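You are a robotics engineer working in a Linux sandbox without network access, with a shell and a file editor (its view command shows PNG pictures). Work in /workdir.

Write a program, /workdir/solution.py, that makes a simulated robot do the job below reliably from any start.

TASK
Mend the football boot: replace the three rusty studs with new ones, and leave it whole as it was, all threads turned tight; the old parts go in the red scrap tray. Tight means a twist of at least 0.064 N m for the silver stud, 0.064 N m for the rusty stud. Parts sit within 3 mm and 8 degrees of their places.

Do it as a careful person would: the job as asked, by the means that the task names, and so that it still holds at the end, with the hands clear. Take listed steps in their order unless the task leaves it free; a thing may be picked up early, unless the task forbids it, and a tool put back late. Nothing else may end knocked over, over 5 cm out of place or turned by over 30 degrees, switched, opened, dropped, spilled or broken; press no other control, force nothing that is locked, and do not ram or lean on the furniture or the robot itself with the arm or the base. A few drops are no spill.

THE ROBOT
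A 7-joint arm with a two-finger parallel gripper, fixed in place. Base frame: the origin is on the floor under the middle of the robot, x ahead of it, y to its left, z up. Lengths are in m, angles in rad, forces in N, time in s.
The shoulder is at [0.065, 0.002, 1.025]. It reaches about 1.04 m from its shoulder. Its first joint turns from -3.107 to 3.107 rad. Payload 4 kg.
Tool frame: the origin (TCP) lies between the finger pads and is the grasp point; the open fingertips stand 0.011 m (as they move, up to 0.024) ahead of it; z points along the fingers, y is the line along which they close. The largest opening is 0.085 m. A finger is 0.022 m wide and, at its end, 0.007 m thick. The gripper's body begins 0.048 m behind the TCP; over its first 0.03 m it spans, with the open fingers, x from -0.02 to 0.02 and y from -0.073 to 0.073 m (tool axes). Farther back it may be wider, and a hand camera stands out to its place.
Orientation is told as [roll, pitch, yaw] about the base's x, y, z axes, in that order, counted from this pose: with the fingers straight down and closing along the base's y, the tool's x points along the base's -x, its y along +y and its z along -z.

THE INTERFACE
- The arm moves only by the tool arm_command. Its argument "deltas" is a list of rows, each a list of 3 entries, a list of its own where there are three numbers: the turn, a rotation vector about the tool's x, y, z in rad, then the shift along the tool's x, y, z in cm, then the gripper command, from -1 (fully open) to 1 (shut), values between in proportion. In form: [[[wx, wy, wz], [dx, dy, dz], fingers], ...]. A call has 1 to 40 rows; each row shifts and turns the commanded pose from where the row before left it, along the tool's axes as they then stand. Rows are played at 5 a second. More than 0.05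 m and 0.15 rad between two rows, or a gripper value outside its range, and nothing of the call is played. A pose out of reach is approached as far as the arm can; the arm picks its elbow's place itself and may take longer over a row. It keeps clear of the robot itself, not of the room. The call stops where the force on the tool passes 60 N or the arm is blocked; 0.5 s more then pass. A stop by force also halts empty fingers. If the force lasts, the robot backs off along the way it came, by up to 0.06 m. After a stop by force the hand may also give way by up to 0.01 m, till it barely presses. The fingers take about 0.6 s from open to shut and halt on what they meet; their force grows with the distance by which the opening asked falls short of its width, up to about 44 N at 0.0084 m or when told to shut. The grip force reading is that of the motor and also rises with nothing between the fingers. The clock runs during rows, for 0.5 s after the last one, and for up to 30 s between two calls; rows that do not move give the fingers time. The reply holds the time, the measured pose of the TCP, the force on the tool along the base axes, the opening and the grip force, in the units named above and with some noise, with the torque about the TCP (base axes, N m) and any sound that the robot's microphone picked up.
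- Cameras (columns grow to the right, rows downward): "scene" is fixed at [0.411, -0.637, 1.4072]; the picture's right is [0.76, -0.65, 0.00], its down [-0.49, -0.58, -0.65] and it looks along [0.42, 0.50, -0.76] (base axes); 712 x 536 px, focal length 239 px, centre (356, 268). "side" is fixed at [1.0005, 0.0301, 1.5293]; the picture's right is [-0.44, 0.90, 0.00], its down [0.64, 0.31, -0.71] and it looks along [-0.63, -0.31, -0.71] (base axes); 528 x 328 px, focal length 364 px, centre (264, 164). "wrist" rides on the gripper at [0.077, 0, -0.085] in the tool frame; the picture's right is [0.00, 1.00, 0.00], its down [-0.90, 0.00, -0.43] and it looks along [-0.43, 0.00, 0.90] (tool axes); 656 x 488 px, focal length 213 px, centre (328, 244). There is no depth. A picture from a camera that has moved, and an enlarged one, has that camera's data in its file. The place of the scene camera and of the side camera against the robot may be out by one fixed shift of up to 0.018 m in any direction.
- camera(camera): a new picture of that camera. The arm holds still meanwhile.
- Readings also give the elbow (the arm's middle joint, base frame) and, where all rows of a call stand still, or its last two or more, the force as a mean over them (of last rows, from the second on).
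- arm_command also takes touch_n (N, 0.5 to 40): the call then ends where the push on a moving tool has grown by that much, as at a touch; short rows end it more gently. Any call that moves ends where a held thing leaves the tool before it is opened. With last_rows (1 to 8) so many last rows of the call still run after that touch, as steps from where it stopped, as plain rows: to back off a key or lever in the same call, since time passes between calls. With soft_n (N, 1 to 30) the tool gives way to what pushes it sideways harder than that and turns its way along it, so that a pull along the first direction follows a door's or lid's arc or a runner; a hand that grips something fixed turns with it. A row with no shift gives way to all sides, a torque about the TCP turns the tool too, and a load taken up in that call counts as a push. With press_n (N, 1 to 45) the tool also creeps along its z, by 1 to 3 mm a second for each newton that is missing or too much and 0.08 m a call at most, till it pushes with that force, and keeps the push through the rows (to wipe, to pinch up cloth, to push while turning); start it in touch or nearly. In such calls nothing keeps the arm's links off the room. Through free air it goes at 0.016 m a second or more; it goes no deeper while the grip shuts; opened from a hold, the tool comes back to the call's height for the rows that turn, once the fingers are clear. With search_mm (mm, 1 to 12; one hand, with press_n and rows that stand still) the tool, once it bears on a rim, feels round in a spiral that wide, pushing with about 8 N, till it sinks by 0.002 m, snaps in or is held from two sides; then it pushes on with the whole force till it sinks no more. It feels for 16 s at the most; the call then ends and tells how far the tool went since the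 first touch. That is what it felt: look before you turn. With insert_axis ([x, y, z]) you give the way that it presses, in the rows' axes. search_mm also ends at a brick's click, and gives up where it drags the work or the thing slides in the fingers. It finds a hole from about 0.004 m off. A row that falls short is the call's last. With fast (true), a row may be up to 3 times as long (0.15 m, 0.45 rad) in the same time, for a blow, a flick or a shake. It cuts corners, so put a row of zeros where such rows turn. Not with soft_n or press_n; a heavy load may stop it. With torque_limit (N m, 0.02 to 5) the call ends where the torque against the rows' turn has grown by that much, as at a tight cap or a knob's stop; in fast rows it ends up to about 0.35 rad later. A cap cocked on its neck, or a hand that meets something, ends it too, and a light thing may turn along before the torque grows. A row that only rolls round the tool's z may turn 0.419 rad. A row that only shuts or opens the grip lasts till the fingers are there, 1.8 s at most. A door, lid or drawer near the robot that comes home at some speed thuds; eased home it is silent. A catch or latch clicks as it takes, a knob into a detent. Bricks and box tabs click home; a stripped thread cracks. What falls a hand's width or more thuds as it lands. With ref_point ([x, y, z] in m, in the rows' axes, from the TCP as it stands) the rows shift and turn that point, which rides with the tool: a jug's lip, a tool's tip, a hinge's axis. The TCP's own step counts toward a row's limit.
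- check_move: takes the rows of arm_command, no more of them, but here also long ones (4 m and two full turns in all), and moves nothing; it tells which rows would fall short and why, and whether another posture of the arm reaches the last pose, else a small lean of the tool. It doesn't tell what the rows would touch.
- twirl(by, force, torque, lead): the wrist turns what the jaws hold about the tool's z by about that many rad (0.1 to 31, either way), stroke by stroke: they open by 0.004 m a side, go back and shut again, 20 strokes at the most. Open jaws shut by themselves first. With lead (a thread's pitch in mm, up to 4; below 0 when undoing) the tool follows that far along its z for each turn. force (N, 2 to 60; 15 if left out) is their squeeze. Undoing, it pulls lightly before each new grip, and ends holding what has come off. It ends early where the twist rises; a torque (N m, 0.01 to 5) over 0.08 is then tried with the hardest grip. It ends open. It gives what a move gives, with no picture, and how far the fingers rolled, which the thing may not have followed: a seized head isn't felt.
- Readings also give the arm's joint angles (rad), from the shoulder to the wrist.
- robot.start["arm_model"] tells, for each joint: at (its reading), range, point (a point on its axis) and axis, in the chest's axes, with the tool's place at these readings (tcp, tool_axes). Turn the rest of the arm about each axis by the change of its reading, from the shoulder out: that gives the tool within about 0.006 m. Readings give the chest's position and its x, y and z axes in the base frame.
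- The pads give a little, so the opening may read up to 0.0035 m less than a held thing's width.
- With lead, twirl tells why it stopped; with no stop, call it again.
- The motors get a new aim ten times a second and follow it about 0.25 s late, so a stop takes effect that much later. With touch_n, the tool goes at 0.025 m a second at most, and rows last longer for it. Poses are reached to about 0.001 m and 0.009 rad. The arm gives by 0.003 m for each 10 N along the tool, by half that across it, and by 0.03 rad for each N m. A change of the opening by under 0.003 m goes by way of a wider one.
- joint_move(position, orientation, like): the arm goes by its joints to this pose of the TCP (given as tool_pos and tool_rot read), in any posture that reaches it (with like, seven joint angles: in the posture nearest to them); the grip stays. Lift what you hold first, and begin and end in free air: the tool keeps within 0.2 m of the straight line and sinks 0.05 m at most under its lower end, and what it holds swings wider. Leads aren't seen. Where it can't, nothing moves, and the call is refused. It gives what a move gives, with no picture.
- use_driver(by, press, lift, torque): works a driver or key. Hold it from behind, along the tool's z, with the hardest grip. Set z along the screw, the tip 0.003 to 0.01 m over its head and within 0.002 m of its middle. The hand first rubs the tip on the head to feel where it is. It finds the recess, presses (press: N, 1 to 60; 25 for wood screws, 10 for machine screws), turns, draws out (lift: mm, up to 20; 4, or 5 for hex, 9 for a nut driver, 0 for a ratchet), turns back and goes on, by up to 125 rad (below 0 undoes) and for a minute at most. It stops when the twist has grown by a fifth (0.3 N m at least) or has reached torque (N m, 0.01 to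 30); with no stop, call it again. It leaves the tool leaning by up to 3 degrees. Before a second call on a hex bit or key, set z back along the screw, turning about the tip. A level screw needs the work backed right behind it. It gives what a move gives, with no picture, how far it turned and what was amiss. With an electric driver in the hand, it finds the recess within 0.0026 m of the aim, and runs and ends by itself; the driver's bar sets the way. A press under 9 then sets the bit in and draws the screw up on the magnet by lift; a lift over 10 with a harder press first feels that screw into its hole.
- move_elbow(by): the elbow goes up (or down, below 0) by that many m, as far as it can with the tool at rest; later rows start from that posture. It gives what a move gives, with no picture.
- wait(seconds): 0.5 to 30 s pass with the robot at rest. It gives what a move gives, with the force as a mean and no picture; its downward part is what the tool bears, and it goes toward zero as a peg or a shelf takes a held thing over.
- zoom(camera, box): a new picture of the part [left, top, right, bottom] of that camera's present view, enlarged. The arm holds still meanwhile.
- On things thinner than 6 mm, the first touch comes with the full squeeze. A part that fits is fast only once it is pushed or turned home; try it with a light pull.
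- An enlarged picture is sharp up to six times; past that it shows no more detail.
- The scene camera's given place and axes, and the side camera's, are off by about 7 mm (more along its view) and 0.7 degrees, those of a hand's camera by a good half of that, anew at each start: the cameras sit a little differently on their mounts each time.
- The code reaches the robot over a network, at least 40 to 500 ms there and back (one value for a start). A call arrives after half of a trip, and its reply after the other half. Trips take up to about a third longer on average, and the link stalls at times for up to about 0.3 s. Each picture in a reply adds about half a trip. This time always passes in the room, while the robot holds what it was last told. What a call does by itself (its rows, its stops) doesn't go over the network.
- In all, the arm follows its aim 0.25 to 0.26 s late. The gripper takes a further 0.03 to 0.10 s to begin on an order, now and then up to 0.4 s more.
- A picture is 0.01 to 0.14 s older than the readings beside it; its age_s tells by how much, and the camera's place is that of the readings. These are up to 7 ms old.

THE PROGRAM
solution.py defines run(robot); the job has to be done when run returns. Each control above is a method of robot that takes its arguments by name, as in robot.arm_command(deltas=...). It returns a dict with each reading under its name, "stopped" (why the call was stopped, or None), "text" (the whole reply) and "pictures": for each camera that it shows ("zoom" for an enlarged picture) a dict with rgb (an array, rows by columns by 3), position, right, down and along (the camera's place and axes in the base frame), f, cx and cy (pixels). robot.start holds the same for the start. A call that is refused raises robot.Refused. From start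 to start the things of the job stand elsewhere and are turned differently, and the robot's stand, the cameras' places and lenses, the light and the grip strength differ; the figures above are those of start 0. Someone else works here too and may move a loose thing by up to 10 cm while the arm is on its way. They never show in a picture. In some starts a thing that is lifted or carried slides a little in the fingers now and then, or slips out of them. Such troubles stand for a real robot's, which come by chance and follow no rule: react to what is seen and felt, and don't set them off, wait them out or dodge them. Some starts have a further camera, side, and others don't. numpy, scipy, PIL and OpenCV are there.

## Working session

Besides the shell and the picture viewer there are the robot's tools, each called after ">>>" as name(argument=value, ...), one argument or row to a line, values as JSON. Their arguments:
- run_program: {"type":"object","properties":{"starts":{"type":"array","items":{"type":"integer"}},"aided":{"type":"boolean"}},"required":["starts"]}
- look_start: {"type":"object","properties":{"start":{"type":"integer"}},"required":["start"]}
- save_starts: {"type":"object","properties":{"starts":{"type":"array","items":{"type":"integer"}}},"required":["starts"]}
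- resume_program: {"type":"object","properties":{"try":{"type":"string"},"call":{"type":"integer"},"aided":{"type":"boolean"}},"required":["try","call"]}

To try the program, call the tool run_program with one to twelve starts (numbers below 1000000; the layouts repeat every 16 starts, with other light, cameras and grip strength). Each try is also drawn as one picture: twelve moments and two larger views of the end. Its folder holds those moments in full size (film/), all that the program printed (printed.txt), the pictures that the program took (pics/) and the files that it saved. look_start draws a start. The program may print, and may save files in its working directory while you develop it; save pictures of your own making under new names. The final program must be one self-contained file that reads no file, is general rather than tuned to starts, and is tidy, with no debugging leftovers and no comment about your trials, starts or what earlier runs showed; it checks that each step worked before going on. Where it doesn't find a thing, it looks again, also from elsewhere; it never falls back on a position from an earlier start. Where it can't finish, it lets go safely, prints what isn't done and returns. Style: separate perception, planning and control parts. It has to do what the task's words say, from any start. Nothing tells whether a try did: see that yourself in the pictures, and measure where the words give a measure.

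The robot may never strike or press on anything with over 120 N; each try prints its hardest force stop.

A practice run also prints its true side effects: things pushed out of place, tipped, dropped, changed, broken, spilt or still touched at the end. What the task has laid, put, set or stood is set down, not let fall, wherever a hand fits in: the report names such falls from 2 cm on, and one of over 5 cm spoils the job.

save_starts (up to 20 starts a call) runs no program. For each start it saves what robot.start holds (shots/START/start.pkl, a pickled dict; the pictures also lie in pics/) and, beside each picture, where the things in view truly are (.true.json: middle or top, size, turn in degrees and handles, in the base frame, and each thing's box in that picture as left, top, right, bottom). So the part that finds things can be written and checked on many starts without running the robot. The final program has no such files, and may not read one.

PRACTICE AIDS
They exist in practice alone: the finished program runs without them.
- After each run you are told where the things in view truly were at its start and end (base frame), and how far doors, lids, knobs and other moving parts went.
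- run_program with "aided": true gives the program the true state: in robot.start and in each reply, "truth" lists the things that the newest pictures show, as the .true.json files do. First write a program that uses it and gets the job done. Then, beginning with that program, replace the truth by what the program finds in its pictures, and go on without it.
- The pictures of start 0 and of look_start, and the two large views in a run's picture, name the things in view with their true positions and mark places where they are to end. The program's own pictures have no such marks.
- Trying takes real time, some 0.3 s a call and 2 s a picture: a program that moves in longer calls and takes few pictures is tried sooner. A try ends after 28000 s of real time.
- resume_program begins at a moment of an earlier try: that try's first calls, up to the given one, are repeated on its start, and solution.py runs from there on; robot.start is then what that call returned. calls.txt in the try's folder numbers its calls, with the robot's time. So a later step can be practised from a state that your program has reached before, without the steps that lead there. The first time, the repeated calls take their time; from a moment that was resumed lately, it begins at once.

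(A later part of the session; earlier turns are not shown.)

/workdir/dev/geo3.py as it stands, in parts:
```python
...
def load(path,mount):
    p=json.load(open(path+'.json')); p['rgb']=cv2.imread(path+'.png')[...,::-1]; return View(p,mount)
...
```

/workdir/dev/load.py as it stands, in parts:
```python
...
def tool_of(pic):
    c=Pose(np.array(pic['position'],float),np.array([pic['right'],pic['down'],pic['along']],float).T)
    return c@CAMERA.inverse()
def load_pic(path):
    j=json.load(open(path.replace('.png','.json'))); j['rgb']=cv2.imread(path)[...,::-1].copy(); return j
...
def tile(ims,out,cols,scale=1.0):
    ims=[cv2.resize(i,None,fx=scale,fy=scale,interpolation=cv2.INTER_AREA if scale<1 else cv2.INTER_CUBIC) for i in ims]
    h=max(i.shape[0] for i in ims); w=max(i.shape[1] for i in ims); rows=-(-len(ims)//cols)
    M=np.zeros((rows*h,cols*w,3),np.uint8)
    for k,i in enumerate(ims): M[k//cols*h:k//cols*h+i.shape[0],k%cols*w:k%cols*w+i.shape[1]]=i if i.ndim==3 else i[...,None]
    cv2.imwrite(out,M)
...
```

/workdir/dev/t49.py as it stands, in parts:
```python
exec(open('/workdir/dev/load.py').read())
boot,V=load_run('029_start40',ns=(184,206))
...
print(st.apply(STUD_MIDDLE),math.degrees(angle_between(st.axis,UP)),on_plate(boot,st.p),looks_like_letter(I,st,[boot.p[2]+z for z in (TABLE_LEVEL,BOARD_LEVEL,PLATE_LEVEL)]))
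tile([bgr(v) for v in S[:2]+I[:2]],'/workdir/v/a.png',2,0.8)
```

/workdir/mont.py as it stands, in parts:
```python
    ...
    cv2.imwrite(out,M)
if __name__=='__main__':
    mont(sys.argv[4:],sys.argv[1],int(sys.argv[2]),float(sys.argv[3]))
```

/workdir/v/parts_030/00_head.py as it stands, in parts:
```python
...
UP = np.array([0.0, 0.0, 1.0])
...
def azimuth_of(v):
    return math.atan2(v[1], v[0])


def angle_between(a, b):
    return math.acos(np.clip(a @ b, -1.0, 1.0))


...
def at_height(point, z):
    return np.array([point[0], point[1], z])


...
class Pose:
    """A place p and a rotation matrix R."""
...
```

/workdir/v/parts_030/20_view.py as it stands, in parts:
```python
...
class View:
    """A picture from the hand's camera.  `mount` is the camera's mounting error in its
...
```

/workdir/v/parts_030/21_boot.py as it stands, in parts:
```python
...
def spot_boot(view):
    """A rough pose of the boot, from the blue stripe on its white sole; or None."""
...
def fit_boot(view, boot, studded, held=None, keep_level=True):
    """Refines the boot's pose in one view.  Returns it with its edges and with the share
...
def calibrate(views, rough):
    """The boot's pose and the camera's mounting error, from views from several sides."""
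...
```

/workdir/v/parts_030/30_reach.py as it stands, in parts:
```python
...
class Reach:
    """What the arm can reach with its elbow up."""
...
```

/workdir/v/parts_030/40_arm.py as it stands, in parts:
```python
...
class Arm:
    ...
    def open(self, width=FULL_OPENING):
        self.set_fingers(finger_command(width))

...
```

>>> run_program(
  starts=[128,129,130,131,132,133,134,135,136,137,138,139],
)

```text
start 128: the program ran to its end; ended at 1584 s after 375 calls; force stops 0; side effects: none; picture: runs/030_start128/film.png
truly, at the start (base frame, m): silver stud middle [0.374, -0.445, 0.766], turned 108.0 degrees; silver stud middle [0.619, -0.475, 0.766], turned -112.0 degrees; silver stud middle [0.416, -0.664, 0.766], turned 81.0 degrees; silver stud middle [0.474, -0.507, 0.887], turned -135.0 degrees; silver stud middle [0.579, -0.347, 0.887], turned -135.0 degrees; silver stud middle [0.607, -0.375, 0.887], turned -135.0 degrees; rusty stud middle [0.48, -0.432, 0.887], turned -135.0 degrees; rusty stud middle [0.523, -0.475, 0.887], turned -135.0 degrees; rusty stud middle [0.446, -0.479, 0.887], turned -135.0 degrees; scrap tray top [0.693, -0.233, 0.758], turned -135.0 degrees
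truly, at the end (base frame, m): silver stud middle [0.513, -0.463, 0.887], turned -90.0 degrees; silver stud middle [0.473, -0.417, 0.887], turned -116.0 degrees; silver stud middle [0.436, -0.461, 0.887], turned 95.0 degrees; silver stud middle [0.462, -0.491, 0.887], turned -136.0 degrees; silver stud middle [0.577, -0.339, 0.887], turned -136.0 degrees; silver stud middle [0.604, -0.369, 0.887], turned -138.0 degrees; rusty stud middle [0.695, -0.234, 0.77], turned -118.0 degrees; rusty stud middle [0.717, -0.21, 0.77], turned -106.0 degrees; rusty stud middle [0.671, -0.256, 0.77], turned -60.0 degrees; scrap tray top [0.693, -0.234, 0.758], turned -135.0 degrees; football boot middle [0.52, -0.416, 0.817], turned -139.0 degrees; boot kit board middle [0.513, -0.414, 0.752], turned -135.0 degrees; red scrap tray middle [0.693, -0.234, 0.768], turned -135.0 degrees
The boot is mended.

start 129: the program ran to its end; ended at 1591 s after 393 calls; force stops 0; side effects: none; picture: runs/030_start129/film.png
truly, at the start (base frame, m): silver stud middle [0.141, -0.636, 0.752], turned -165.0 degrees; silver stud middle [0.196, -0.647, 0.766], turned 128.0 degrees; silver stud middle [0.317, -0.563, 0.766], turned 121.0 degrees; silver stud middle [0.368, -0.472, 0.887], turned -135.0 degrees; silver stud middle [0.473, -0.312, 0.887], turned -135.0 degrees; silver stud middle [0.501, -0.34, 0.887], turned -135.0 degrees; rusty stud middle [0.374, -0.397, 0.887], turned -135.0 degrees; rusty stud middle [0.417, -0.44, 0.887], turned -135.0 degrees; rusty stud middle [0.34, -0.443, 0.887], turned -135.0 degrees; scrap tray top [0.587, -0.198, 0.758], turned -135.0 degrees; red scrap tray middle [0.587, -0.198, 0.768], turned -135.0 degrees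; football boot middle [0.421, -0.392, 0.817], turned -135.0 degrees
truly, at the end (base frame, m): silver stud middle [0.367, -0.382, 0.887], turned -89.0 degrees; silver stud middle [0.407, -0.428, 0.887], turned 85.0 degrees; silver stud middle [0.33, -0.427, 0.887], turned 116.0 degrees; silver stud middle [0.356, -0.457, 0.887], turned -137.0 degrees; silver stud middle [0.471, -0.304, 0.887], turned -136.0 degrees; silver stud middle [0.497, -0.334, 0.887], turned -136.0 degrees; rusty stud middle [0.585, -0.178, 0.767], turned -31.0 degrees; rusty stud middle [0.621, -0.162, 0.767], turned 135.0 degrees; rusty stud middle [0.576, -0.206, 0.768], turned 46.0 degrees; scrap tray top [0.587, -0.198, 0.758], turned -135.0 degrees; football boot middle [0.414, -0.381, 0.817], turned -139.0 degrees; boot kit board middle [0.407, -0.378, 0.752], turned -135.0 degrees; red scrap tray middle [0.587, -0.198, 0.768], turned -135.0 degrees
scrap: a move was stopped: stopped in row 18: the held thing left the tool; the commanded pose is now the measured one
The boot is mended.

start 130: the program ran to its end; ended at 1753 s after 452 calls; force stops 0; side effects: none; picture: runs/030_start130/film.png
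truly, at the start (base frame, m): silver stud middle [0.744, 0.089, 0.766], turned -10.0 degrees; silver stud middle [0.64, -0.389, 0.752], turned -88.0 degrees; silver stud middle [0.498, -0.049, 0.766], turned 60.0 degrees; silver stud middle [0.644, -0.073, 0.887], turned -90.0 degrees; silver stud middle [0.605, 0.114, 0.887], turned -90.0 degrees; silver stud middle [0.645, 0.114, 0.887], turned -90.0 degrees; rusty stud middle [0.595, -0.016, 0.887], turned -90.0 degrees; rusty stud middle [0.656, -0.016, 0.887], turned -90.0 degrees; rusty stud middle [0.604, -0.073, 0.887], turned -90.0 degrees; scrap tray top [0.605, 0.275, 0.758], turned -90.0 degrees; football boot middle [0.625, 0.02, 0.817], turned -90.0 degrees; boot kit board middle [0.605, 0.02, 0.752], turned -90.0 degrees
truly, at the end (base frame, m): silver stud middle [0.64, -0.013, 0.887], turned 18.0 degrees; silver stud middle [0.579, -0.01, 0.887], turned -72.0 degrees; silver stud middle [0.585, -0.067, 0.887], turned -180.0 degrees; silver stud middle [0.625, -0.07, 0.887], turned -92.0 degrees; silver stud middle [0.597, 0.119, 0.887], turned -93.0 degrees; silver stud middle [0.637, 0.117, 0.887], turned -93.0 degrees; rusty stud middle [0.608, 0.271, 0.767], turned -59.0 degrees; rusty stud middle [0.605, 0.307, 0.77], turned -178.0 degrees; rusty stud middle [0.606, 0.244, 0.77], turned -170.0 degrees; scrap tray top [0.605, 0.275, 0.758], turned -90.0 degrees; football boot middle [0.612, 0.024, 0.817], turned -94.0 degrees; boot kit board middle [0.605, 0.02, 0.752], turned -90.0 degrees; red scrap tray middle [0.605, 0.275, 0.768], turned -90.0 degrees
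scrap: a move was stopped: stopped in row 38: the held thing left the tool; the commanded pose is now the measured one
retrieve: a stud is no longer where it was seen
scrap: a move was stopped: stopped in row 13: the held thing left the tool; the commanded pose is now the measured one
set in: the stud has missed its socket
The boot is mended.

start 131: the program ran to its end; ended at 1750 s after 370 calls; force stops 0; side effects: none; picture: runs/030_start131/film.png
truly, at the start (base frame, m): silver stud middle [0.16, -0.534, 0.752], turned 11.0 degrees; silver stud middle [0.351, -0.543, 0.766], turned 47.0 degrees; silver stud middle [0.442, -0.507, 0.766], turned -22.0 degrees; silver stud middle [0.439, -0.401, 0.887], turned -135.0 degrees; silver stud middle [0.544, -0.241, 0.887], turned -135.0 degrees; silver stud middle [0.572, -0.269, 0.887], turned -135.0 degrees; rusty stud middle [0.445, -0.326, 0.887], turned -135.0 degrees; rusty stud middle [0.488, -0.369, 0.887], turned -135.0 degrees; rusty stud middle [0.411, -0.373, 0.887], turned -135.0 degrees; scrap tray top [0.658, -0.127, 0.758], turned -135.0 degrees; football boot middle [0.491, -0.322, 0.817], turned -135.0 degrees; boot kit board middle [0.477, -0.308, 0.752], turned -135.0 degrees
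truly, at the end (base frame, m): silver stud middle [0.437, -0.309, 0.887], turned 104.0 degrees; silver stud middle [0.4, -0.353, 0.887], turned 63.0 degrees; silver stud middle [0.477, -0.355, 0.887], turned -4.0 degrees; silver stud middle [0.426, -0.384, 0.887], turned -138.0 degrees; silver stud middle [0.542, -0.232, 0.887], turned -135.0 degrees; silver stud middle [0.568, -0.262, 0.887], turned -137.0 degrees; rusty stud middle [0.622, -0.129, 0.767], turned 91.0 degrees; rusty stud middle [0.681, -0.105, 0.77], turned 149.0 degrees; rusty stud middle [0.658, -0.127, 0.77], turned 159.0 degrees; scrap tray top [0.658, -0.127, 0.758], turned -135.0 degrees; football boot middle [0.484, -0.308, 0.817], turned -139.0 degrees; boot kit board middle [0.477, -0.308, 0.752], turned -135.0 degrees; red scrap tray middle [0.658, -0.127, 0.768], turned -135.0 degrees
scrap: a move was stopped: stopped in row 32: the held thing left the tool; the commanded pose is now the measured one
The boot is mended.

start 132: the program ran to its end; ended at 1629 s after 346 calls; force stops 0; side effects: none; picture: runs/030_start132/film.png
truly, at the start (base frame, m): silver stud middle [0.474, -0.338, 0.766], turned 71.0 degrees; silver stud middle [0.383, -0.403, 0.766], turned 138.0 degrees; silver stud middle [0.325, -0.649, 0.766], turned 92.0 degrees; silver stud middle [0.474, -0.507, 0.887], turned -135.0 degrees; silver stud middle [0.579, -0.347, 0.887], turned -135.0 degrees; silver stud middle [0.607, -0.375, 0.887], turned -135.0 degrees; rusty stud middle [0.48, -0.432, 0.887], turned -135.0 degrees; rusty stud middle [0.523, -0.475, 0.887], turned -135.0 degrees; rusty stud middle [0.446, -0.479, 0.887], turned -135.0 degrees; scrap tray top [0.693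, -0.233, 0.758], turned -135.0 degrees
truly, at the end (base frame, m): silver stud middle [0.472, -0.414, 0.887], turned -92.0 degrees; silver stud middle [0.511, -0.46, 0.887], turned -89.0 degrees; silver stud middle [0.434, -0.458, 0.887], turned 91.0 degrees; silver stud middle [0.46, -0.488, 0.887], turned -139.0 degrees; silver stud middle [0.577, -0.337, 0.887], turned -139.0 degrees; silver stud middle [0.603, -0.368, 0.887], turned -139.0 degrees; rusty stud middle [0.694, -0.234, 0.77], turned -127.0 degrees; rusty stud middle [0.717, -0.211, 0.77], turned -106.0 degrees; rusty stud middle [0.671, -0.256, 0.77], turned -60.0 degrees; scrap tray top [0.693, -0.234, 0.758], turned -135.0 degrees; football boot middle [0.519, -0.413, 0.817], turned -140.0 degrees; boot kit board middle [0.513, -0.414, 0.752], turned -135.0 degrees; red scrap tray middle [0.693, -0.234, 0.768], turned -135.0 degrees
The boot is mended.

start 133: the program ran to its end; ended at 1788 s after 467 calls; force stops 0; side effects: none; picture: runs/030_start133/film.png
truly, at the start (base frame, m): silver stud middle [0.409, -0.474, 0.766], turned 8.0 degrees; silver stud middle [0.132, -0.704, 0.749], turned 136.0 degrees; silver stud middle [0.178, -0.395, 0.766], turned -79.0 degrees; silver stud middle [0.298, -0.472, 0.887], turned -135.0 degrees; silver stud middle [0.402, -0.312, 0.887], turned -135.0 degrees; silver stud middle [0.431, -0.34, 0.887], turned -135.0 degrees; rusty stud middle [0.303, -0.397, 0.887], turned -135.0 degrees; rusty stud middle [0.346, -0.44, 0.887], turned -135.0 degrees; rusty stud middle [0.269, -0.443, 0.887], turned -135.0 degrees; scrap tray top [0.516, -0.198, 0.758], turned -135.0 degrees; red scrap tray middle [0.516, -0.198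, 0.768], turned -135.0 degrees; football boot middle [0.35, -0.392, 0.817], turned -135.0 degrees; boot kit board middle [0.336, -0.378, 0.752], turned -135.0 degrees
truly, at the end (base frame, m): silver stud middle [0.256, -0.419, 0.887], turned -18.0 degrees; silver stud middle [0.294, -0.376, 0.887], turned -142.0 degrees; silver stud middle [0.333, -0.423, 0.887], turned -70.0 degrees; silver stud middle [0.282, -0.45, 0.887], turned -140.0 degrees; silver stud middle [0.4, -0.3, 0.887], turned -136.0 degrees; silver stud middle [0.426, -0.331, 0.887], turned -137.0 degrees; rusty stud middle [0.518, -0.199, 0.77], turned 149.0 degrees; rusty stud middle [0.494, -0.22, 0.77], turned -174.0 degrees; rusty stud middle [0.541, -0.175, 0.77], turned -149.0 degrees; scrap tray top [0.516, -0.198, 0.758], turned -135.0 degrees; football boot middle [0.341, -0.376, 0.817], turned -140.0 degrees; boot kit board middle [0.336, -0.378, 0.752], turned -135.0 degrees; red scrap tray middle [0.516, -0.198, 0.768], turned -135.0 degrees
set in: a move was stopped: stopped in row 12: the held thing left the tool; the commanded pose is now the measured one
set in: a move was stopped: stopped in row 15: the held thing left the tool; the commanded pose is now the measured one
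The boot is mended.

start 134: the program ran to its end; ended at 1723 s after 397 calls; force stops 0; side effects: none; picture: runs/030_start134/film.png
truly, at the start (base frame, m): silver stud middle [0.697, 0.167, 0.752], turned -86.0 degrees; silver stud middle [0.689, 0.112, 0.749], turned 21.0 degrees; silver stud middle [0.496, 0.439, 0.766], turned 63.0 degrees; silver stud middle [0.472, 0.368, 0.887], turned -45.0 degrees; silver stud middle [0.312, 0.473, 0.887], turned -45.0 degrees; silver stud middle [0.34, 0.501, 0.887], turned -45.0 degrees; rusty stud middle [0.397, 0.374, 0.887], turned -45.0 degrees; rusty stud middle [0.44, 0.417, 0.887], turned -45.0 degrees; rusty stud middle [0.443, 0.34, 0.887], turned -45.0 degrees; scrap tray top [0.198, 0.587, 0.758], turned -45.0 degrees; football boot middle [0.392, 0.421, 0.817], turned -45.0 degrees; red scrap tray middle [0.198, 0.587, 0.768], turned -45.0 degrees
truly, at the end (base frame, m): silver stud middle [0.423, 0.329, 0.887], turned -58.0 degrees; silver stud middle [0.379, 0.366, 0.887], turned 52.0 degrees; silver stud middle [0.426, 0.406, 0.887], turned 60.0 degrees; silver stud middle [0.453, 0.355, 0.887], turned -48.0 degrees; silver stud middle [0.302, 0.472, 0.887], turned -47.0 degrees; silver stud middle [0.333, 0.498, 0.887], turned -48.0 degrees; rusty stud middle [0.199, 0.589, 0.77], turned -158.0 degrees; rusty stud middle [0.176, 0.611, 0.77], turned -120.0 degrees; rusty stud middle [0.221, 0.566, 0.77], turned -93.0 degrees; scrap tray top [0.198, 0.587, 0.758], turned -45.0 degrees; football boot middle [0.379, 0.413, 0.817], turned -49.0 degrees; boot kit board middle [0.378, 0.407, 0.752], turned -45.0 degrees; red scrap tray middle [0.198, 0.587, 0.768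], turned -45.0 degrees
The boot is mended.

start 135: the program ran to its end; ended at 1648 s after 396 calls; force stops 0; side effects: none; picture: runs/030_start135/film.png
truly, at the start (base frame, m): silver stud middle [0.293, -0.482, 0.766], turned -35.0 degrees; silver stud middle [0.315, -0.514, 0.766], turned 164.0 degrees; silver stud middle [0.295, -0.549, 0.766], turned 163.0 degrees; silver stud middle [0.474, -0.507, 0.887], turned -135.0 degrees; silver stud middle [0.579, -0.347, 0.887], turned -135.0 degrees; silver stud middle [0.607, -0.375, 0.887], turned -135.0 degrees; rusty stud middle [0.48, -0.432, 0.887], turned -135.0 degrees; rusty stud middle [0.523, -0.475, 0.887], turned -135.0 degrees; rusty stud middle [0.446, -0.479, 0.887], turned -135.0 degrees; scrap tray top [0.693, -0.233, 0.758], turned -135.0 degrees
truly, at the end (base frame, m): silver stud middle [0.434, -0.457, 0.887], turned -23.0 degrees; silver stud middle [0.511, -0.459, 0.887], turned -152.0 degrees; silver stud middle [0.472, -0.413, 0.887], turned 150.0 degrees; silver stud middle [0.46, -0.487, 0.887], turned -139.0 degrees; silver stud middle [0.577, -0.337, 0.887], turned -135.0 degrees; silver stud middle [0.603, -0.367, 0.887], turned -140.0 degrees; rusty stud middle [0.694, -0.234, 0.77], turned -116.0 degrees; rusty stud middle [0.716, -0.21, 0.77], turned -122.0 degrees; rusty stud middle [0.671, -0.256, 0.77], turned -61.0 degrees; scrap tray top [0.693, -0.233, 0.758], turned -135.0 degrees; football boot middle [0.519, -0.413, 0.817], turned -140.0 degrees; boot kit board middle [0.513, -0.414, 0.752], turned -135.0 degrees; red scrap tray middle [0.693, -0.233, 0.768], turned -135.0 degrees
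set in: a move was stopped: stopped in row 11: the held thing left the tool; the commanded pose is now the measured one
The boot is mended.

start 136: the program ran to its end; ended at 1596 s after 361 calls; force stops 0; side effects: none; picture: runs/030_start136/film.png
truly, at the start (base frame, m): silver stud middle [0.356, -0.347, 0.766], turned 166.0 degrees; silver stud middle [0.462, -0.288, 0.766], turned 2.0 degrees; silver stud middle [0.349, -0.586, 0.766], turned 159.0 degrees; silver stud middle [0.439, -0.472, 0.887], turned -135.0 degrees; silver stud middle [0.544, -0.312, 0.887], turned -135.0 degrees; silver stud middle [0.572, -0.34, 0.887], turned -135.0 degrees; rusty stud middle [0.445, -0.397, 0.887], turned -135.0 degrees; rusty stud middle [0.488, -0.44, 0.887], turned -135.0 degrees; rusty stud middle [0.411, -0.443, 0.887], turned -135.0 degrees; scrap tray top [0.658, -0.198, 0.758], turned -135.0 degrees; football boot middle [0.491, -0.392, 0.817], turned -135.0 degrees; boot kit board middle [0.477, -0.378, 0.752], turned -135.0 degrees
truly, at the end (base frame, m): silver stud middle [0.478, -0.428, 0.887], turned -60.0 degrees; silver stud middle [0.401, -0.427, 0.887], turned -159.0 degrees; silver stud middle [0.438, -0.382, 0.887], turned 179.0 degrees; silver stud middle [0.428, -0.457, 0.887], turned -136.0 degrees; silver stud middle [0.542, -0.304, 0.887], turned -138.0 degrees; silver stud middle [0.569, -0.334, 0.887], turned -135.0 degrees; rusty stud middle [0.659, -0.198, 0.77], turned 98.0 degrees; rusty stud middle [0.681, -0.175, 0.77], turned -65.0 degrees; rusty stud middle [0.635, -0.22, 0.77], turned 149.0 degrees; scrap tray top [0.658, -0.198, 0.758], turned -135.0 degrees; football boot middle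 [0.485, -0.381, 0.817], turned -139.0 degrees; boot kit board middle [0.477, -0.378, 0.752], turned -135.0 degrees; red scrap tray middle [0.658, -0.198, 0.768], turned -135.0 degrees
The boot is mended.

start 137: the program ran to its end; ended at 1820 s after 476 calls; force stops 0; side effects: none; picture: runs/030_start137/film.png
truly, at the start (base frame, m): silver stud middle [0.409, -0.663, 0.766], turned -38.0 degrees; silver stud middle [0.25, -0.707, 0.752], turned -66.0 degrees; silver stud middle [0.196, -0.624, 0.752], turned 150.0 degrees; silver stud middle [0.474, -0.507, 0.887], turned -135.0 degrees; silver stud middle [0.579, -0.347, 0.887], turned -135.0 degrees; silver stud middle [0.607, -0.375, 0.887], turned -135.0 degrees; rusty stud middle [0.48, -0.432, 0.887], turned -135.0 degrees; rusty stud middle [0.523, -0.475, 0.887], turned -135.0 degrees; rusty stud middle [0.446, -0.479, 0.887], turned -135.0 degrees; scrap tray top [0.693, -0.233, 0.758], turned -135.0 degrees
truly, at the end (base frame, m): silver stud middle [0.472, -0.414, 0.887], turned -74.0 degrees; silver stud middle [0.434, -0.458, 0.887], turned -20.0 degrees; silver stud middle [0.511, -0.46, 0.887], turned -122.0 degrees; silver stud middle [0.46, -0.488, 0.887], turned -137.0 degrees; silver stud middle [0.577, -0.337, 0.887], turned -138.0 degrees; silver stud middle [0.603, -0.367, 0.887], turned -137.0 degrees; rusty stud middle [0.693, -0.233, 0.77], turned -117.0 degrees; rusty stud middle [0.716, -0.21, 0.77], turned -104.0 degrees; rusty stud middle [0.671, -0.255, 0.77], turned -61.0 degrees; scrap tray top [0.693, -0.234, 0.758], turned -135.0 degrees; football boot middle [0.518, -0.413, 0.817], turned -139.0 degrees; boot kit board middle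 [0.513, -0.414, 0.752], turned -135.0 degrees; red scrap tray middle [0.693, -0.234, 0.768], turned -135.0 degrees
fetch: the stud has slipped out of the fingers
fetch: a stud is no longer where it was seen
The boot is mended.

start 138: the program ran to its end; ended at 1633 s after 408 calls; force stops 0; side effects: none; picture: runs/030_start138/film.png
truly, at the start (base frame, m): silver stud middle [0.291, -0.562, 0.766], turned -62.0 degrees; silver stud middle [0.588, -0.496, 0.766], turned -77.0 degrees; silver stud middle [0.278, -0.498, 0.766], turned -163.0 degrees; silver stud middle [0.439, -0.542, 0.887], turned -135.0 degrees; silver stud middle [0.544, -0.383, 0.887], turned -135.0 degrees; silver stud middle [0.572, -0.411, 0.887], turned -135.0 degrees; rusty stud middle [0.445, -0.467, 0.887], turned -135.0 degrees; rusty stud middle [0.488, -0.511, 0.887], turned -135.0 degrees; rusty stud middle [0.411, -0.514, 0.887], turned -135.0 degrees; scrap tray top [0.658, -0.269, 0.758], turned -135.0 degrees; football boot middle [0.491, -0.463, 0.817], turned -135.0 degrees; boot kit board middle [0.477, -0.449, 0.752], turned -135.0 degrees; red scrap tray middle [0.658, -0.269, 0.768], turned -135.0 degrees
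truly, at the end (base frame, m): silver stud middle [0.398, -0.49, 0.887], turned -34.0 degrees; silver stud middle [0.475, -0.493, 0.887], turned -83.0 degrees; silver stud middle [0.436, -0.446, 0.887], turned -150.0 degrees; silver stud middle [0.424, -0.521, 0.887], turned -137.0 degrees; silver stud middle [0.542, -0.371, 0.887], turned -140.0 degrees; silver stud middle [0.568, -0.401, 0.887], turned -140.0 degrees; rusty stud middle [0.66, -0.269, 0.77], turned -111.0 degrees; rusty stud middle [0.682, -0.245, 0.77], turned -92.0 degrees; rusty stud middle [0.637, -0.29, 0.77], turned -57.0 degrees; scrap tray top [0.658, -0.269, 0.758], turned -135.0 degrees; football boot middle [0.483, -0.446, 0.817], turned -140.0 degrees; boot kit board middle [0.477, -0.449, 0.752], turned -135.0 degrees; red scrap tray middle [0.658, -0.269, 0.768], turned -135.0 degrees
The boot is mended.

start 139: the program ran to its end; ended at 1757 s after 492 calls; force stops 0; side effects: none; picture: runs/030_start139/film.png
truly, at the start (base frame, m): silver stud middle [0.38, -0.58, 0.766], turned -135.0 degrees; silver stud middle [0.438, -0.304, 0.766], turned 47.0 degrees; silver stud middle [0.224, -0.603, 0.752], turned -85.0 degrees; silver stud middle [0.474, -0.436, 0.887], turned -135.0 degrees; silver stud middle [0.579, -0.276, 0.887], turned -135.0 degrees; silver stud middle [0.607, -0.305, 0.887], turned -135.0 degrees; rusty stud middle [0.48, -0.361, 0.887], turned -135.0 degrees; rusty stud middle [0.523, -0.404, 0.887], turned -135.0 degrees; rusty stud middle [0.446, -0.408, 0.887], turned -135.0 degrees; scrap tray top [0.693, -0.163, 0.758], turned -135.0 degrees; football boot middle [0.527, -0.357, 0.817], turned -135.0 degrees; boot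 kit board middle [0.513, -0.343, 0.752], turned -135.0 degrees
truly, at the end (base frame, m): silver stud middle [0.435, -0.387, 0.887], turned -118.0 degrees; silver stud middle [0.512, -0.39, 0.887], turned -74.0 degrees; silver stud middle [0.472, -0.343, 0.887], turned 0.0 degrees; silver stud middle [0.461, -0.418, 0.887], turned -136.0 degrees; silver stud middle [0.577, -0.266, 0.887], turned -138.0 degrees; silver stud middle [0.603, -0.297, 0.887], turned -138.0 degrees; rusty stud middle [0.694, -0.163, 0.77], turned 93.0 degrees; rusty stud middle [0.716, -0.139, 0.77], turned -71.0 degrees; rusty stud middle [0.671, -0.184, 0.77], turned 155.0 degrees; scrap tray top [0.693, -0.163, 0.758], turned -135.0 degrees; football boot middle [0.519, -0.343, 0.817], turned -139.0 degrees; boot kit board middle [0.513, -0.343, 0.752], turned -135.0 degrees; red scrap tray middle [0.693, -0.163, 0.768], turned -135.0 degrees
fetch: a stud is no longer where it was seen
The boot is mended.
```

```bash
cd /workdir; cmp solution.py v/solution_030.py && echo same; grep twirl runs/030_start130/calls.txt | tail -5 | cut -c1-260; for s in $(seq 128 139); do echo -n "$s: twirls $(grep -c twirl runs/030_start$s/calls.txt) torque-stops $(grep -c 'torque asked' runs/030_start$s/calls.txt) crack $(grep -ci crack runs/030_start$s/calls.txt); "; done
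```

```text
same
412 1638.3 s twirl
420 1679.6 s twirl
429 1701.8 s twirl
437 1722.2 s twirl
444 1742.2 s twirl
128: twirls 21 torque-stops 0 crack 0; 129: twirls 21 torque-stops 0 crack 0; 130: twirls 21 torque-stops 0 crack 0; 131: twirls 21 torque-stops 0 crack 0; 132: twirls 21 torque-stops 0 crack 0; 133: twirls 21 torque-stops 0 crack 0; 134: twirls 21 torque-stops 0 crack 0; 135: twirls 21 torque-stops 0 crack 0; 136: twirls 21 torque-stops 0 crack 0; 137: twirls 21 torque-stops 0 crack 0; 138: twirls 21 torque-stops 0 crack 0; 139: twirls 21 torque-stops 0 crack 0; 
```

View /workdir/runs/030_start130/film.png

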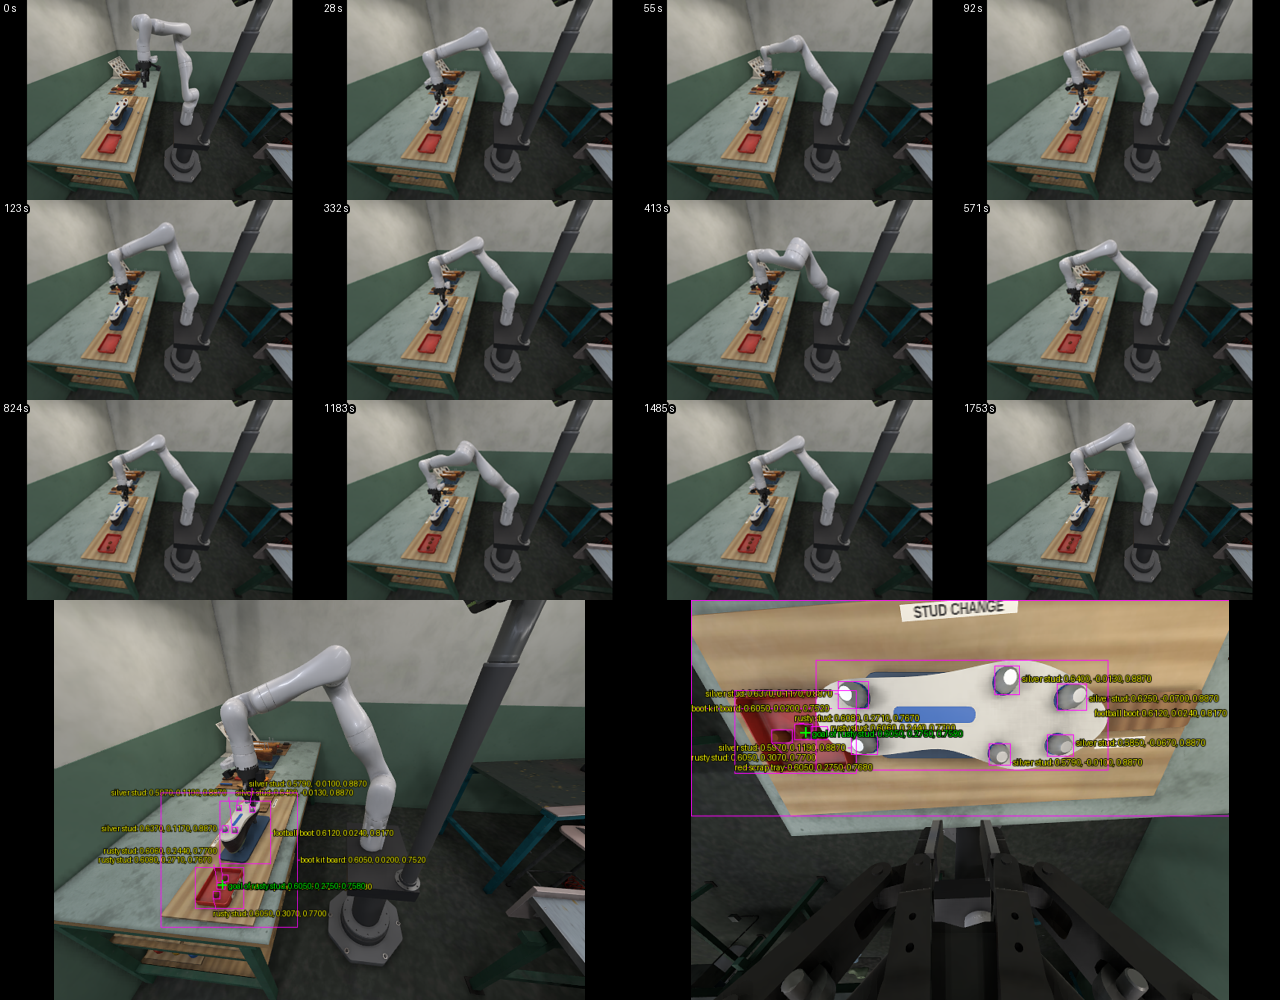

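>>> run_program(
  starts=[140,141,142,143],
)

```text
start 140: the program ran to its end; ended at 1588 s after 362 calls; force stops 0; side effects: none; picture: runs/031_start140/film.png
truly, at the start (base frame, m): silver stud middle [0.342, -0.225, 0.766], turned -154.0 degrees; silver stud middle [0.146, -0.438, 0.766], turned 56.0 degrees; silver stud middle [0.208, -0.624, 0.766], turned -7.0 degrees; silver stud middle [0.333, -0.436, 0.887], turned -135.0 degrees; silver stud middle [0.438, -0.276, 0.887], turned -135.0 degrees; silver stud middle [0.466, -0.305, 0.887], turned -135.0 degrees; rusty stud middle [0.339, -0.361, 0.887], turned -135.0 degrees; rusty stud middle [0.382, -0.404, 0.887], turned -135.0 degrees; rusty stud middle [0.305, -0.408, 0.887], turned -135.0 degrees; scrap tray top [0.45, -0.475, 0.758], turned -136.0 degrees; football boot middle [0.385, -0.357, 0.817], turned -135.0 degrees; boot kit board middle [0.371, -0.343, 0.752], turned -135.0 degrees; red scrap tray middle [0.45, -0.475, 0.768], turned -136.0 degrees
truly, at the end (base frame, m): silver stud middle [0.372, -0.392, 0.887], turned 148.0 degrees; silver stud middle [0.332, -0.346, 0.887], turned 88.0 degrees; silver stud middle [0.295, -0.39, 0.887], turned 10.0 degrees; silver stud middle [0.321, -0.421, 0.887], turned -138.0 degrees; silver stud middle [0.436, -0.268, 0.887], turned -139.0 degrees; silver stud middle [0.462, -0.298, 0.887], turned -138.0 degrees; rusty stud middle [0.437, -0.463, 0.77], turned 117.0 degrees; rusty stud middle [0.427, -0.497, 0.77], turned -163.0 degrees; rusty stud middle [0.473, -0.453, 0.77], turned -150.0 degrees; scrap tray top [0.45, -0.475, 0.758], turned -136.0 degrees; football boot middle [0.378, -0.345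, 0.817], turned -139.0 degrees; boot kit board middle [0.371, -0.343, 0.752], turned -135.0 degrees; red scrap tray middle [0.45, -0.475, 0.768], turned -136.0 degrees
The boot is mended.

start 141: the program ran to its end; ended at 1665 s after 390 calls; force stops 0; side effects: none; picture: runs/031_start141/film.png
truly, at the start (base frame, m): silver stud middle [0.382, -0.473, 0.766], turned -83.0 degrees; silver stud middle [0.276, -0.568, 0.766], turned 17.0 degrees; silver stud middle [0.263, -0.67, 0.766], turned -154.0 degrees; silver stud middle [0.474, -0.578, 0.887], turned -135.0 degrees; silver stud middle [0.579, -0.418, 0.887], turned -135.0 degrees; silver stud middle [0.607, -0.446, 0.887], turned -135.0 degrees; rusty stud middle [0.48, -0.503, 0.887], turned -135.0 degrees; rusty stud middle [0.523, -0.546, 0.887], turned -135.0 degrees; rusty stud middle [0.446, -0.549, 0.887], turned -135.0 degrees; scrap tray top [0.693, -0.304, 0.758], turned -135.0 degrees
truly, at the end (base frame, m): silver stud middle [0.511, -0.531, 0.887], turned -48.0 degrees; silver stud middle [0.434, -0.528, 0.887], turned 33.0 degrees; silver stud middle [0.472, -0.484, 0.887], turned -109.0 degrees; silver stud middle [0.46, -0.559, 0.887], turned -137.0 degrees; silver stud middle [0.577, -0.408, 0.887], turned -137.0 degrees; silver stud middle [0.603, -0.438, 0.887], turned -138.0 degrees; rusty stud middle [0.695, -0.306, 0.77], turned -165.0 degrees; rusty stud middle [0.673, -0.326, 0.77], turned -90.0 degrees; rusty stud middle [0.718, -0.282, 0.77], turned -90.0 degrees; scrap tray top [0.693, -0.304, 0.758], turned -135.0 degrees; football boot middle [0.518, -0.484, 0.817], turned -139.0 degrees; boot kit board middle [0.513, -0.485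, 0.752], turned -135.0 degrees; red scrap tray middle [0.693, -0.304, 0.768], turned -135.0 degrees
The boot is mended.

start 142: the program ran to its end; ended at 1930 s after 588 calls; force stops 0; side effects: none; picture: runs/031_start142/film.png
truly, at the start (base frame, m): silver stud middle [0.3, -0.564, 0.766], turned -162.0 degrees; silver stud middle [0.425, -0.649, 0.766], turned 90.0 degrees; silver stud middle [0.344, -0.67, 0.766], turned -65.0 degrees; silver stud middle [0.51, -0.472, 0.887], turned -135.0 degrees; silver stud middle [0.614, -0.312, 0.887], turned -135.0 degrees; silver stud middle [0.643, -0.34, 0.887], turned -135.0 degrees; rusty stud middle [0.515, -0.397, 0.887], turned -135.0 degrees; rusty stud middle [0.558, -0.44, 0.887], turned -135.0 degrees; rusty stud middle [0.481, -0.443, 0.887], turned -135.0 degrees; scrap tray top [0.728, -0.198, 0.758], turned -135.0 degrees; football boot middle [0.562, -0.392, 0.817], turned -135.0 degrees
truly, at the end (base frame, m): silver stud middle [0.547, -0.425, 0.887], turned 150.0 degrees; silver stud middle [0.399, -0.582, 0.763], turned 113.0 degrees; silver stud middle [0.47, -0.422, 0.887], turned 18.0 degrees; silver stud middle [0.496, -0.453, 0.887], turned -138.0 degrees; silver stud middle [0.613, -0.302, 0.887], turned -139.0 degrees; silver stud middle [0.639, -0.332, 0.887], turned -138.0 degrees; rusty stud middle [0.729, -0.198, 0.77], turned -129.0 degrees; rusty stud middle [0.752, -0.175, 0.77], turned -120.0 degrees; rusty stud middle [0.707, -0.22, 0.77], turned 122.0 degrees; scrap tray top [0.728, -0.198, 0.758], turned -135.0 degrees; football boot middle [0.554, -0.378, 0.817], turned -139.0 degrees; boot kit board middle [0.548, -0.378, 0.752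], turned -135.0 degrees; red scrap tray middle [0.728, -0.198, 0.768], turned -135.0 degrees
set in: a move was stopped: stopped in row 15: the held thing left the tool; the commanded pose is now the measured one
fetch: a stud is no longer where it was seen
set in: a move was stopped: stopped in row 1: the held thing left the tool; the commanded pose is now the measured one
set in: a move was stopped: stopped in row 13: the held thing left the tool; the commanded pose is now the measured one
fetch: the hand touched something on its way to a stud
fetch: the hand touched something on its way to a stud
fetch: the hand touched something on its way to a stud
fetch: the hand touched something on its way to a stud
fetch: the hand touched something on its way to a stud
fetch: the hand touched something on its way to a stud
fetch: the hand touched something on its way to a stud
fetch: the hand touched something on its way to a stud
Not done - empty sockets: 1

start 143: the program ran to its end; ended at 1536 s after 352 calls; force stops 0; side effects: none; picture: runs/031_start143/film.png
truly, at the start (base frame, m): silver stud middle [0.35, -0.306, 0.766], turned 178.0 degrees; silver stud middle [0.419, -0.513, 0.766], turned -56.0 degrees; silver stud middle [0.225, -0.455, 0.766], turned -161.0 degrees; silver stud middle [0.474, -0.366, 0.887], turned -135.0 degrees; silver stud middle [0.579, -0.206, 0.887], turned -135.0 degrees; silver stud middle [0.607, -0.234, 0.887], turned -135.0 degrees; rusty stud middle [0.48, -0.291, 0.887], turned -135.0 degrees; rusty stud middle [0.523, -0.334, 0.887], turned -135.0 degrees; rusty stud middle [0.446, -0.337, 0.887], turned -135.0 degrees; scrap tray top [0.693, -0.092, 0.758], turned -135.0 degrees
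truly, at the end (base frame, m): silver stud middle [0.511, -0.318, 0.887], turned -153.0 degrees; silver stud middle [0.434, -0.316, 0.887], turned -41.0 degrees; silver stud middle [0.472, -0.272, 0.887], turned -73.0 degrees; silver stud middle [0.46, -0.346, 0.887], turned -137.0 degrees; silver stud middle [0.577, -0.195, 0.887], turned -138.0 degrees; silver stud middle [0.603, -0.226, 0.887], turned -139.0 degrees; rusty stud middle [0.693, -0.092, 0.77], turned 119.0 degrees; rusty stud middle [0.716, -0.069, 0.77], turned 142.0 degrees; rusty stud middle [0.671, -0.113, 0.77], turned 167.0 degrees; scrap tray top [0.693, -0.092, 0.758], turned -135.0 degrees; football boot middle [0.519, -0.271, 0.817], turned -140.0 degrees; boot kit board middle [0.513, -0.272, 0.752], turned -135.0 degrees; red scrap tray middle [0.693, -0.092, 0.768], turned -135.0 degrees
The boot is mended.
```

```bash
cd /workdir; ls runs/031_start142/pics | tail -70 | tr '\n' ' '; tail -45 runs/031_start142/calls.txt | tr '\n' ';'
```

```text
521_zoom.json 521_zoom.png 524_zoom.json 524_zoom.png 530_zoom.json 530_zoom.png 532_zoom.json 532_zoom.png 534_zoom.json 534_zoom.png 536_zoom.json 536_zoom.png 538_zoom.json 538_zoom.png 541_zoom.json 541_zoom.png 549_zoom.json 549_zoom.png 551_zoom.json 551_zoom.png 553_zoom.json 553_zoom.png 555_zoom.json 555_zoom.png 557_zoom.json 557_zoom.png 561_zoom.json 561_zoom.png 568_zoom.json 568_zoom.png 570_zoom.json 570_zoom.png 572_zoom.json 572_zoom.png 574_zoom.json 574_zoom.png 576_zoom.json 576_zoom.png 579_zoom.json 579_zoom.png 586_zoom.json 586_zoom.png 588_zoom.json 588_zoom.png 590_zoom.json 590_zoom.png 592_zoom.json 592_zoom.png 594_zoom.json 594_zoom.png 597_zoom.json 597_zoom.png 605_zoom.json 605_zoom.png 606_zoom.json 606_zoom.png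 614_zoom.json 614_zoom.png 615_zoom.json 615_zoom.png 621_zoom.json 621_zoom.png 622_zoom.json 622_zoom.png 628_wrist.json 628_wrist.png 630_zoom.json 630_zoom.png 632_zoom.json 632_zoom.png 544 1833.1 s arm_command;545 1833.3 s zoom;546 1835.0 s arm_command;547 1835.2 s zoom;548 1837.3 s arm_command;549 1837.5 s zoom;550 1840.3 s arm_command;551 1840.5 s zoom;552 1845.7 s arm_command;553 1851.0 s arm_command;554 1851.2 s zoom;555 1852.2 s arm_command;556 1854.7 s arm_command;557 1855.9 s arm_command;558 1857.0 s arm_command;559 1858.5 s arm_command;560 1859.6 s arm_command;561 1864.0 s arm_command;562 1864.1 s zoom;563 1864.5 s zoom;564 1865.5 s arm_command;565 1868.0 s arm_command;566 1879.6 s twirl;567 1881.3 s arm_command;568 1882.9 s arm_command;569 1884.4 s arm_command;570 1884.6 s zoom;571 1884.9 s zoom;572 1887.6 s arm_command;573 1899.0 s twirl;574 1900.7 s arm_command;575 1902.3 s arm_command;576 1904.6 s arm_command;577 1904.8 s zoom;578 1905.1 s zoom;579 1908.0 s arm_command;580 1908.8 s arm_command;581 1920.3 s twirl;582 1922.0 s arm_command;583 1925.2 s arm_command;584 1925.3 s camera;585 1926.8 s arm_command;586 1927.0 s zoom;587 1929.4 s arm_command;588 1929.6 s zoom;
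```

```bash
cd /workdir && cat > dev/t50.py <<'EOF'
exec(open('/workdir/dev/load.py').read())
D='/workdir/runs/031_start142/pics/'
ims=[]
for n in (588,590,592,594,597,579):
    im=cv2.imread(D+f'{n}_zoom.png'); cv2.putText(im,str(n),(5,25),0,0.8,(0,255,255),2); ims.append(im)
tile(ims,'/workdir/v/a.png',3,0.62)
EOF
python3 dev/t50.py
```

```text
(no output)
```

View /workdir/v/a.png

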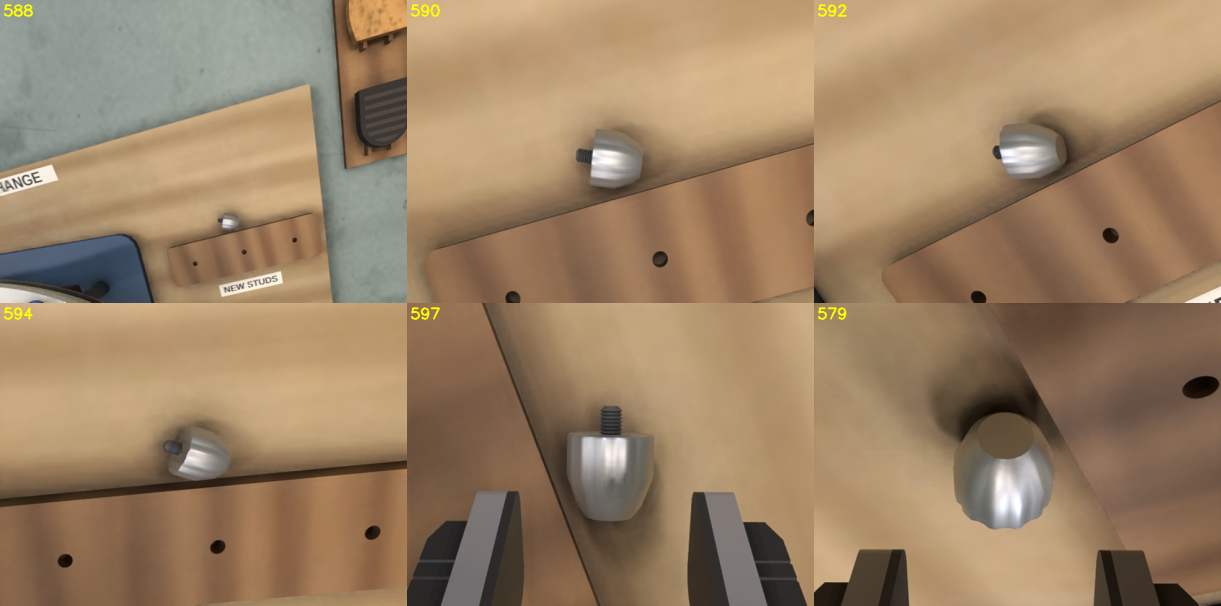

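```bash
cd /workdir && cat dev/t30.py | head -20; cat > dev/t51.py <<'EOF'
exec(open('/workdir/dev/load.py').read())
D='/workdir/runs/031_start142/pics/'
files=sorted(glob.glob(D+'*_zoom.png')); N=[int(os.path.basename(f)[:3]) for f in files]
def view(n,mount=np.zeros(6),w=0.03,name='zoom'):
    p=load_pic(D+f'{n:03d}_{name}.png'); return View(p,mount,tool_of(p),w)
V=[view(n,w=0.085) for n in N[:6]]
boot,mount=calibrate(V,spot_boot(V[3]) or spot_boot(V[0])); print(boot.p,mount)
board=boot
start=pickle.load(open('/workdir/shots/14/start.pkl','rb')); R=Reach(start)
v=view(586,mount); b=spot_boot(v); boot=fit_boot(v,Pose(at_height(b.p,boot.p[2]),b.R),[0,1,3,4,5])[0]; print(boot.p)
if __name__=='__main__':
    print(N[-60:])
    ims=[]
    for n in N[-66:]:
        p=load_pic(D+f'{n:03d}_zoom.png'); t=tool_of(p)
        if t.p[2]<0.83:
            print(n,t.p,'lean',round(angle_between(t.axis,-UP),2),'closing',round(math.degrees(azimuth_of(t.R[:,1]))))
            im=p['rgb'][...,::-1].copy(); cv2.putText(im,str(n),(5,35),0,1.2,(0,255,255),2); ims.append(im)
    tile(ims[-8:],'/workdir/v/a.png',4,0.45)
EOF
python3 dev/t51.py
```

```text
__name__='x'
exec(open('/workdir/dev/load.py').read())
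sys.path.insert(0,"/workdir/dev"); from lay import layout
st=pickle.load(open('shots/13/start.pkl','rb'))
def scene(s):
    T,c,a,_=layout(s); R=Reach(pickle.load(open(f'shots/{s}/start.pkl','rb')))
    boot=Pose.flat(at_height(c,0.881),a); t=[t for t in T if t['name']=='scrap tray'][0]
    tray=Pose.flat(at_height(t['top'],0.754),math.radians(t['yaw']))
    loose=[np.array(t['centre']) for t in T if 'stud' in t['name'] and t['centre'][2]<0.87]
    return R,boot,tray,loose
def trays():
  for s in range(16):
    R,boot,tray,loose=scene(s); scrap=[]; o=f'{s:2d} '
    held=in_jaws(Pose(0.0235*UP,FINGERS_DOWN),0.018); body=hand_points(0.018,held)
    for k in (2,3,4):
        sp=Space(boot_blocks(boot,[j for j in range(6) if j not in range(2,k+1)])+tray_blocks(tray)+[stud_block(p,.011) for p in loose+scrap],0.784)
        start=hovering(R,turning_pose(R,boot.apply(SOCKETS[k])),UP); t0=time.time()
        pl=plan_placement(R,sp,start,held,'as held',tray_places(tray,boot,scrap),0.4)
        goal=hovering(R,resting_pose(R,held,'as held',pl[1],pl[0]),UP); path=route_into_tray(R,sp,body,boot,tray,start,goal)
        P=subdivide(start,path,0.012); S=np.array([(p@held).apply(STUD_MIDDLE) for p in P]); L=tray.local(S); out=(np.abs(L[:,:2])-TRAY_HALF).max(axis=1)
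[ 0.5621 -0.3922  0.8814] [ 0.0002  0.0017  0.0028 -0.0023 -0.0028  0.0027]
[ 0.5546 -0.378   0.8814]
[438, 439, 447, 453, 458, 460, 463, 465, 467, 470, 477, 479, 481, 483, 485, 488, 495, 497, 499, 501, 503, 506, 513, 515, 517, 519, 521, 524, 530, 532, 534, 536, 538, 541, 549, 551, 553, 555, 557, 561, 568, 570, 572, 574, 576, 579, 586, 588, 590, 592, 594, 597, 605, 606, 614, 615, 621, 622, 630, 632]
447 [ 0.3929 -0.6064  0.7984] lean 0.9 closing -75
453 [ 0.3926 -0.6062  0.8011] lean 0.91 closing -75
470 [ 0.3646 -0.5962  0.7991] lean 0.9 closing -66
488 [ 0.3994 -0.5811  0.8144] lean 0.0 closing -66
506 [ 0.4002 -0.5806  0.8146] lean 0.01 closing 114
524 [ 0.3984 -0.5805  0.8134] lean 0.01 closing -156
541 [ 0.4259 -0.5704  0.8091] lean 0.55 closing -66
561 [ 0.4265 -0.5695  0.8101] lean 0.55 closing 114
579 [ 0.383  -0.5935  0.8115] lean 0.56 closing 115
597 [ 0.3798 -0.5854  0.8133] lean 0.41 closing -66
```

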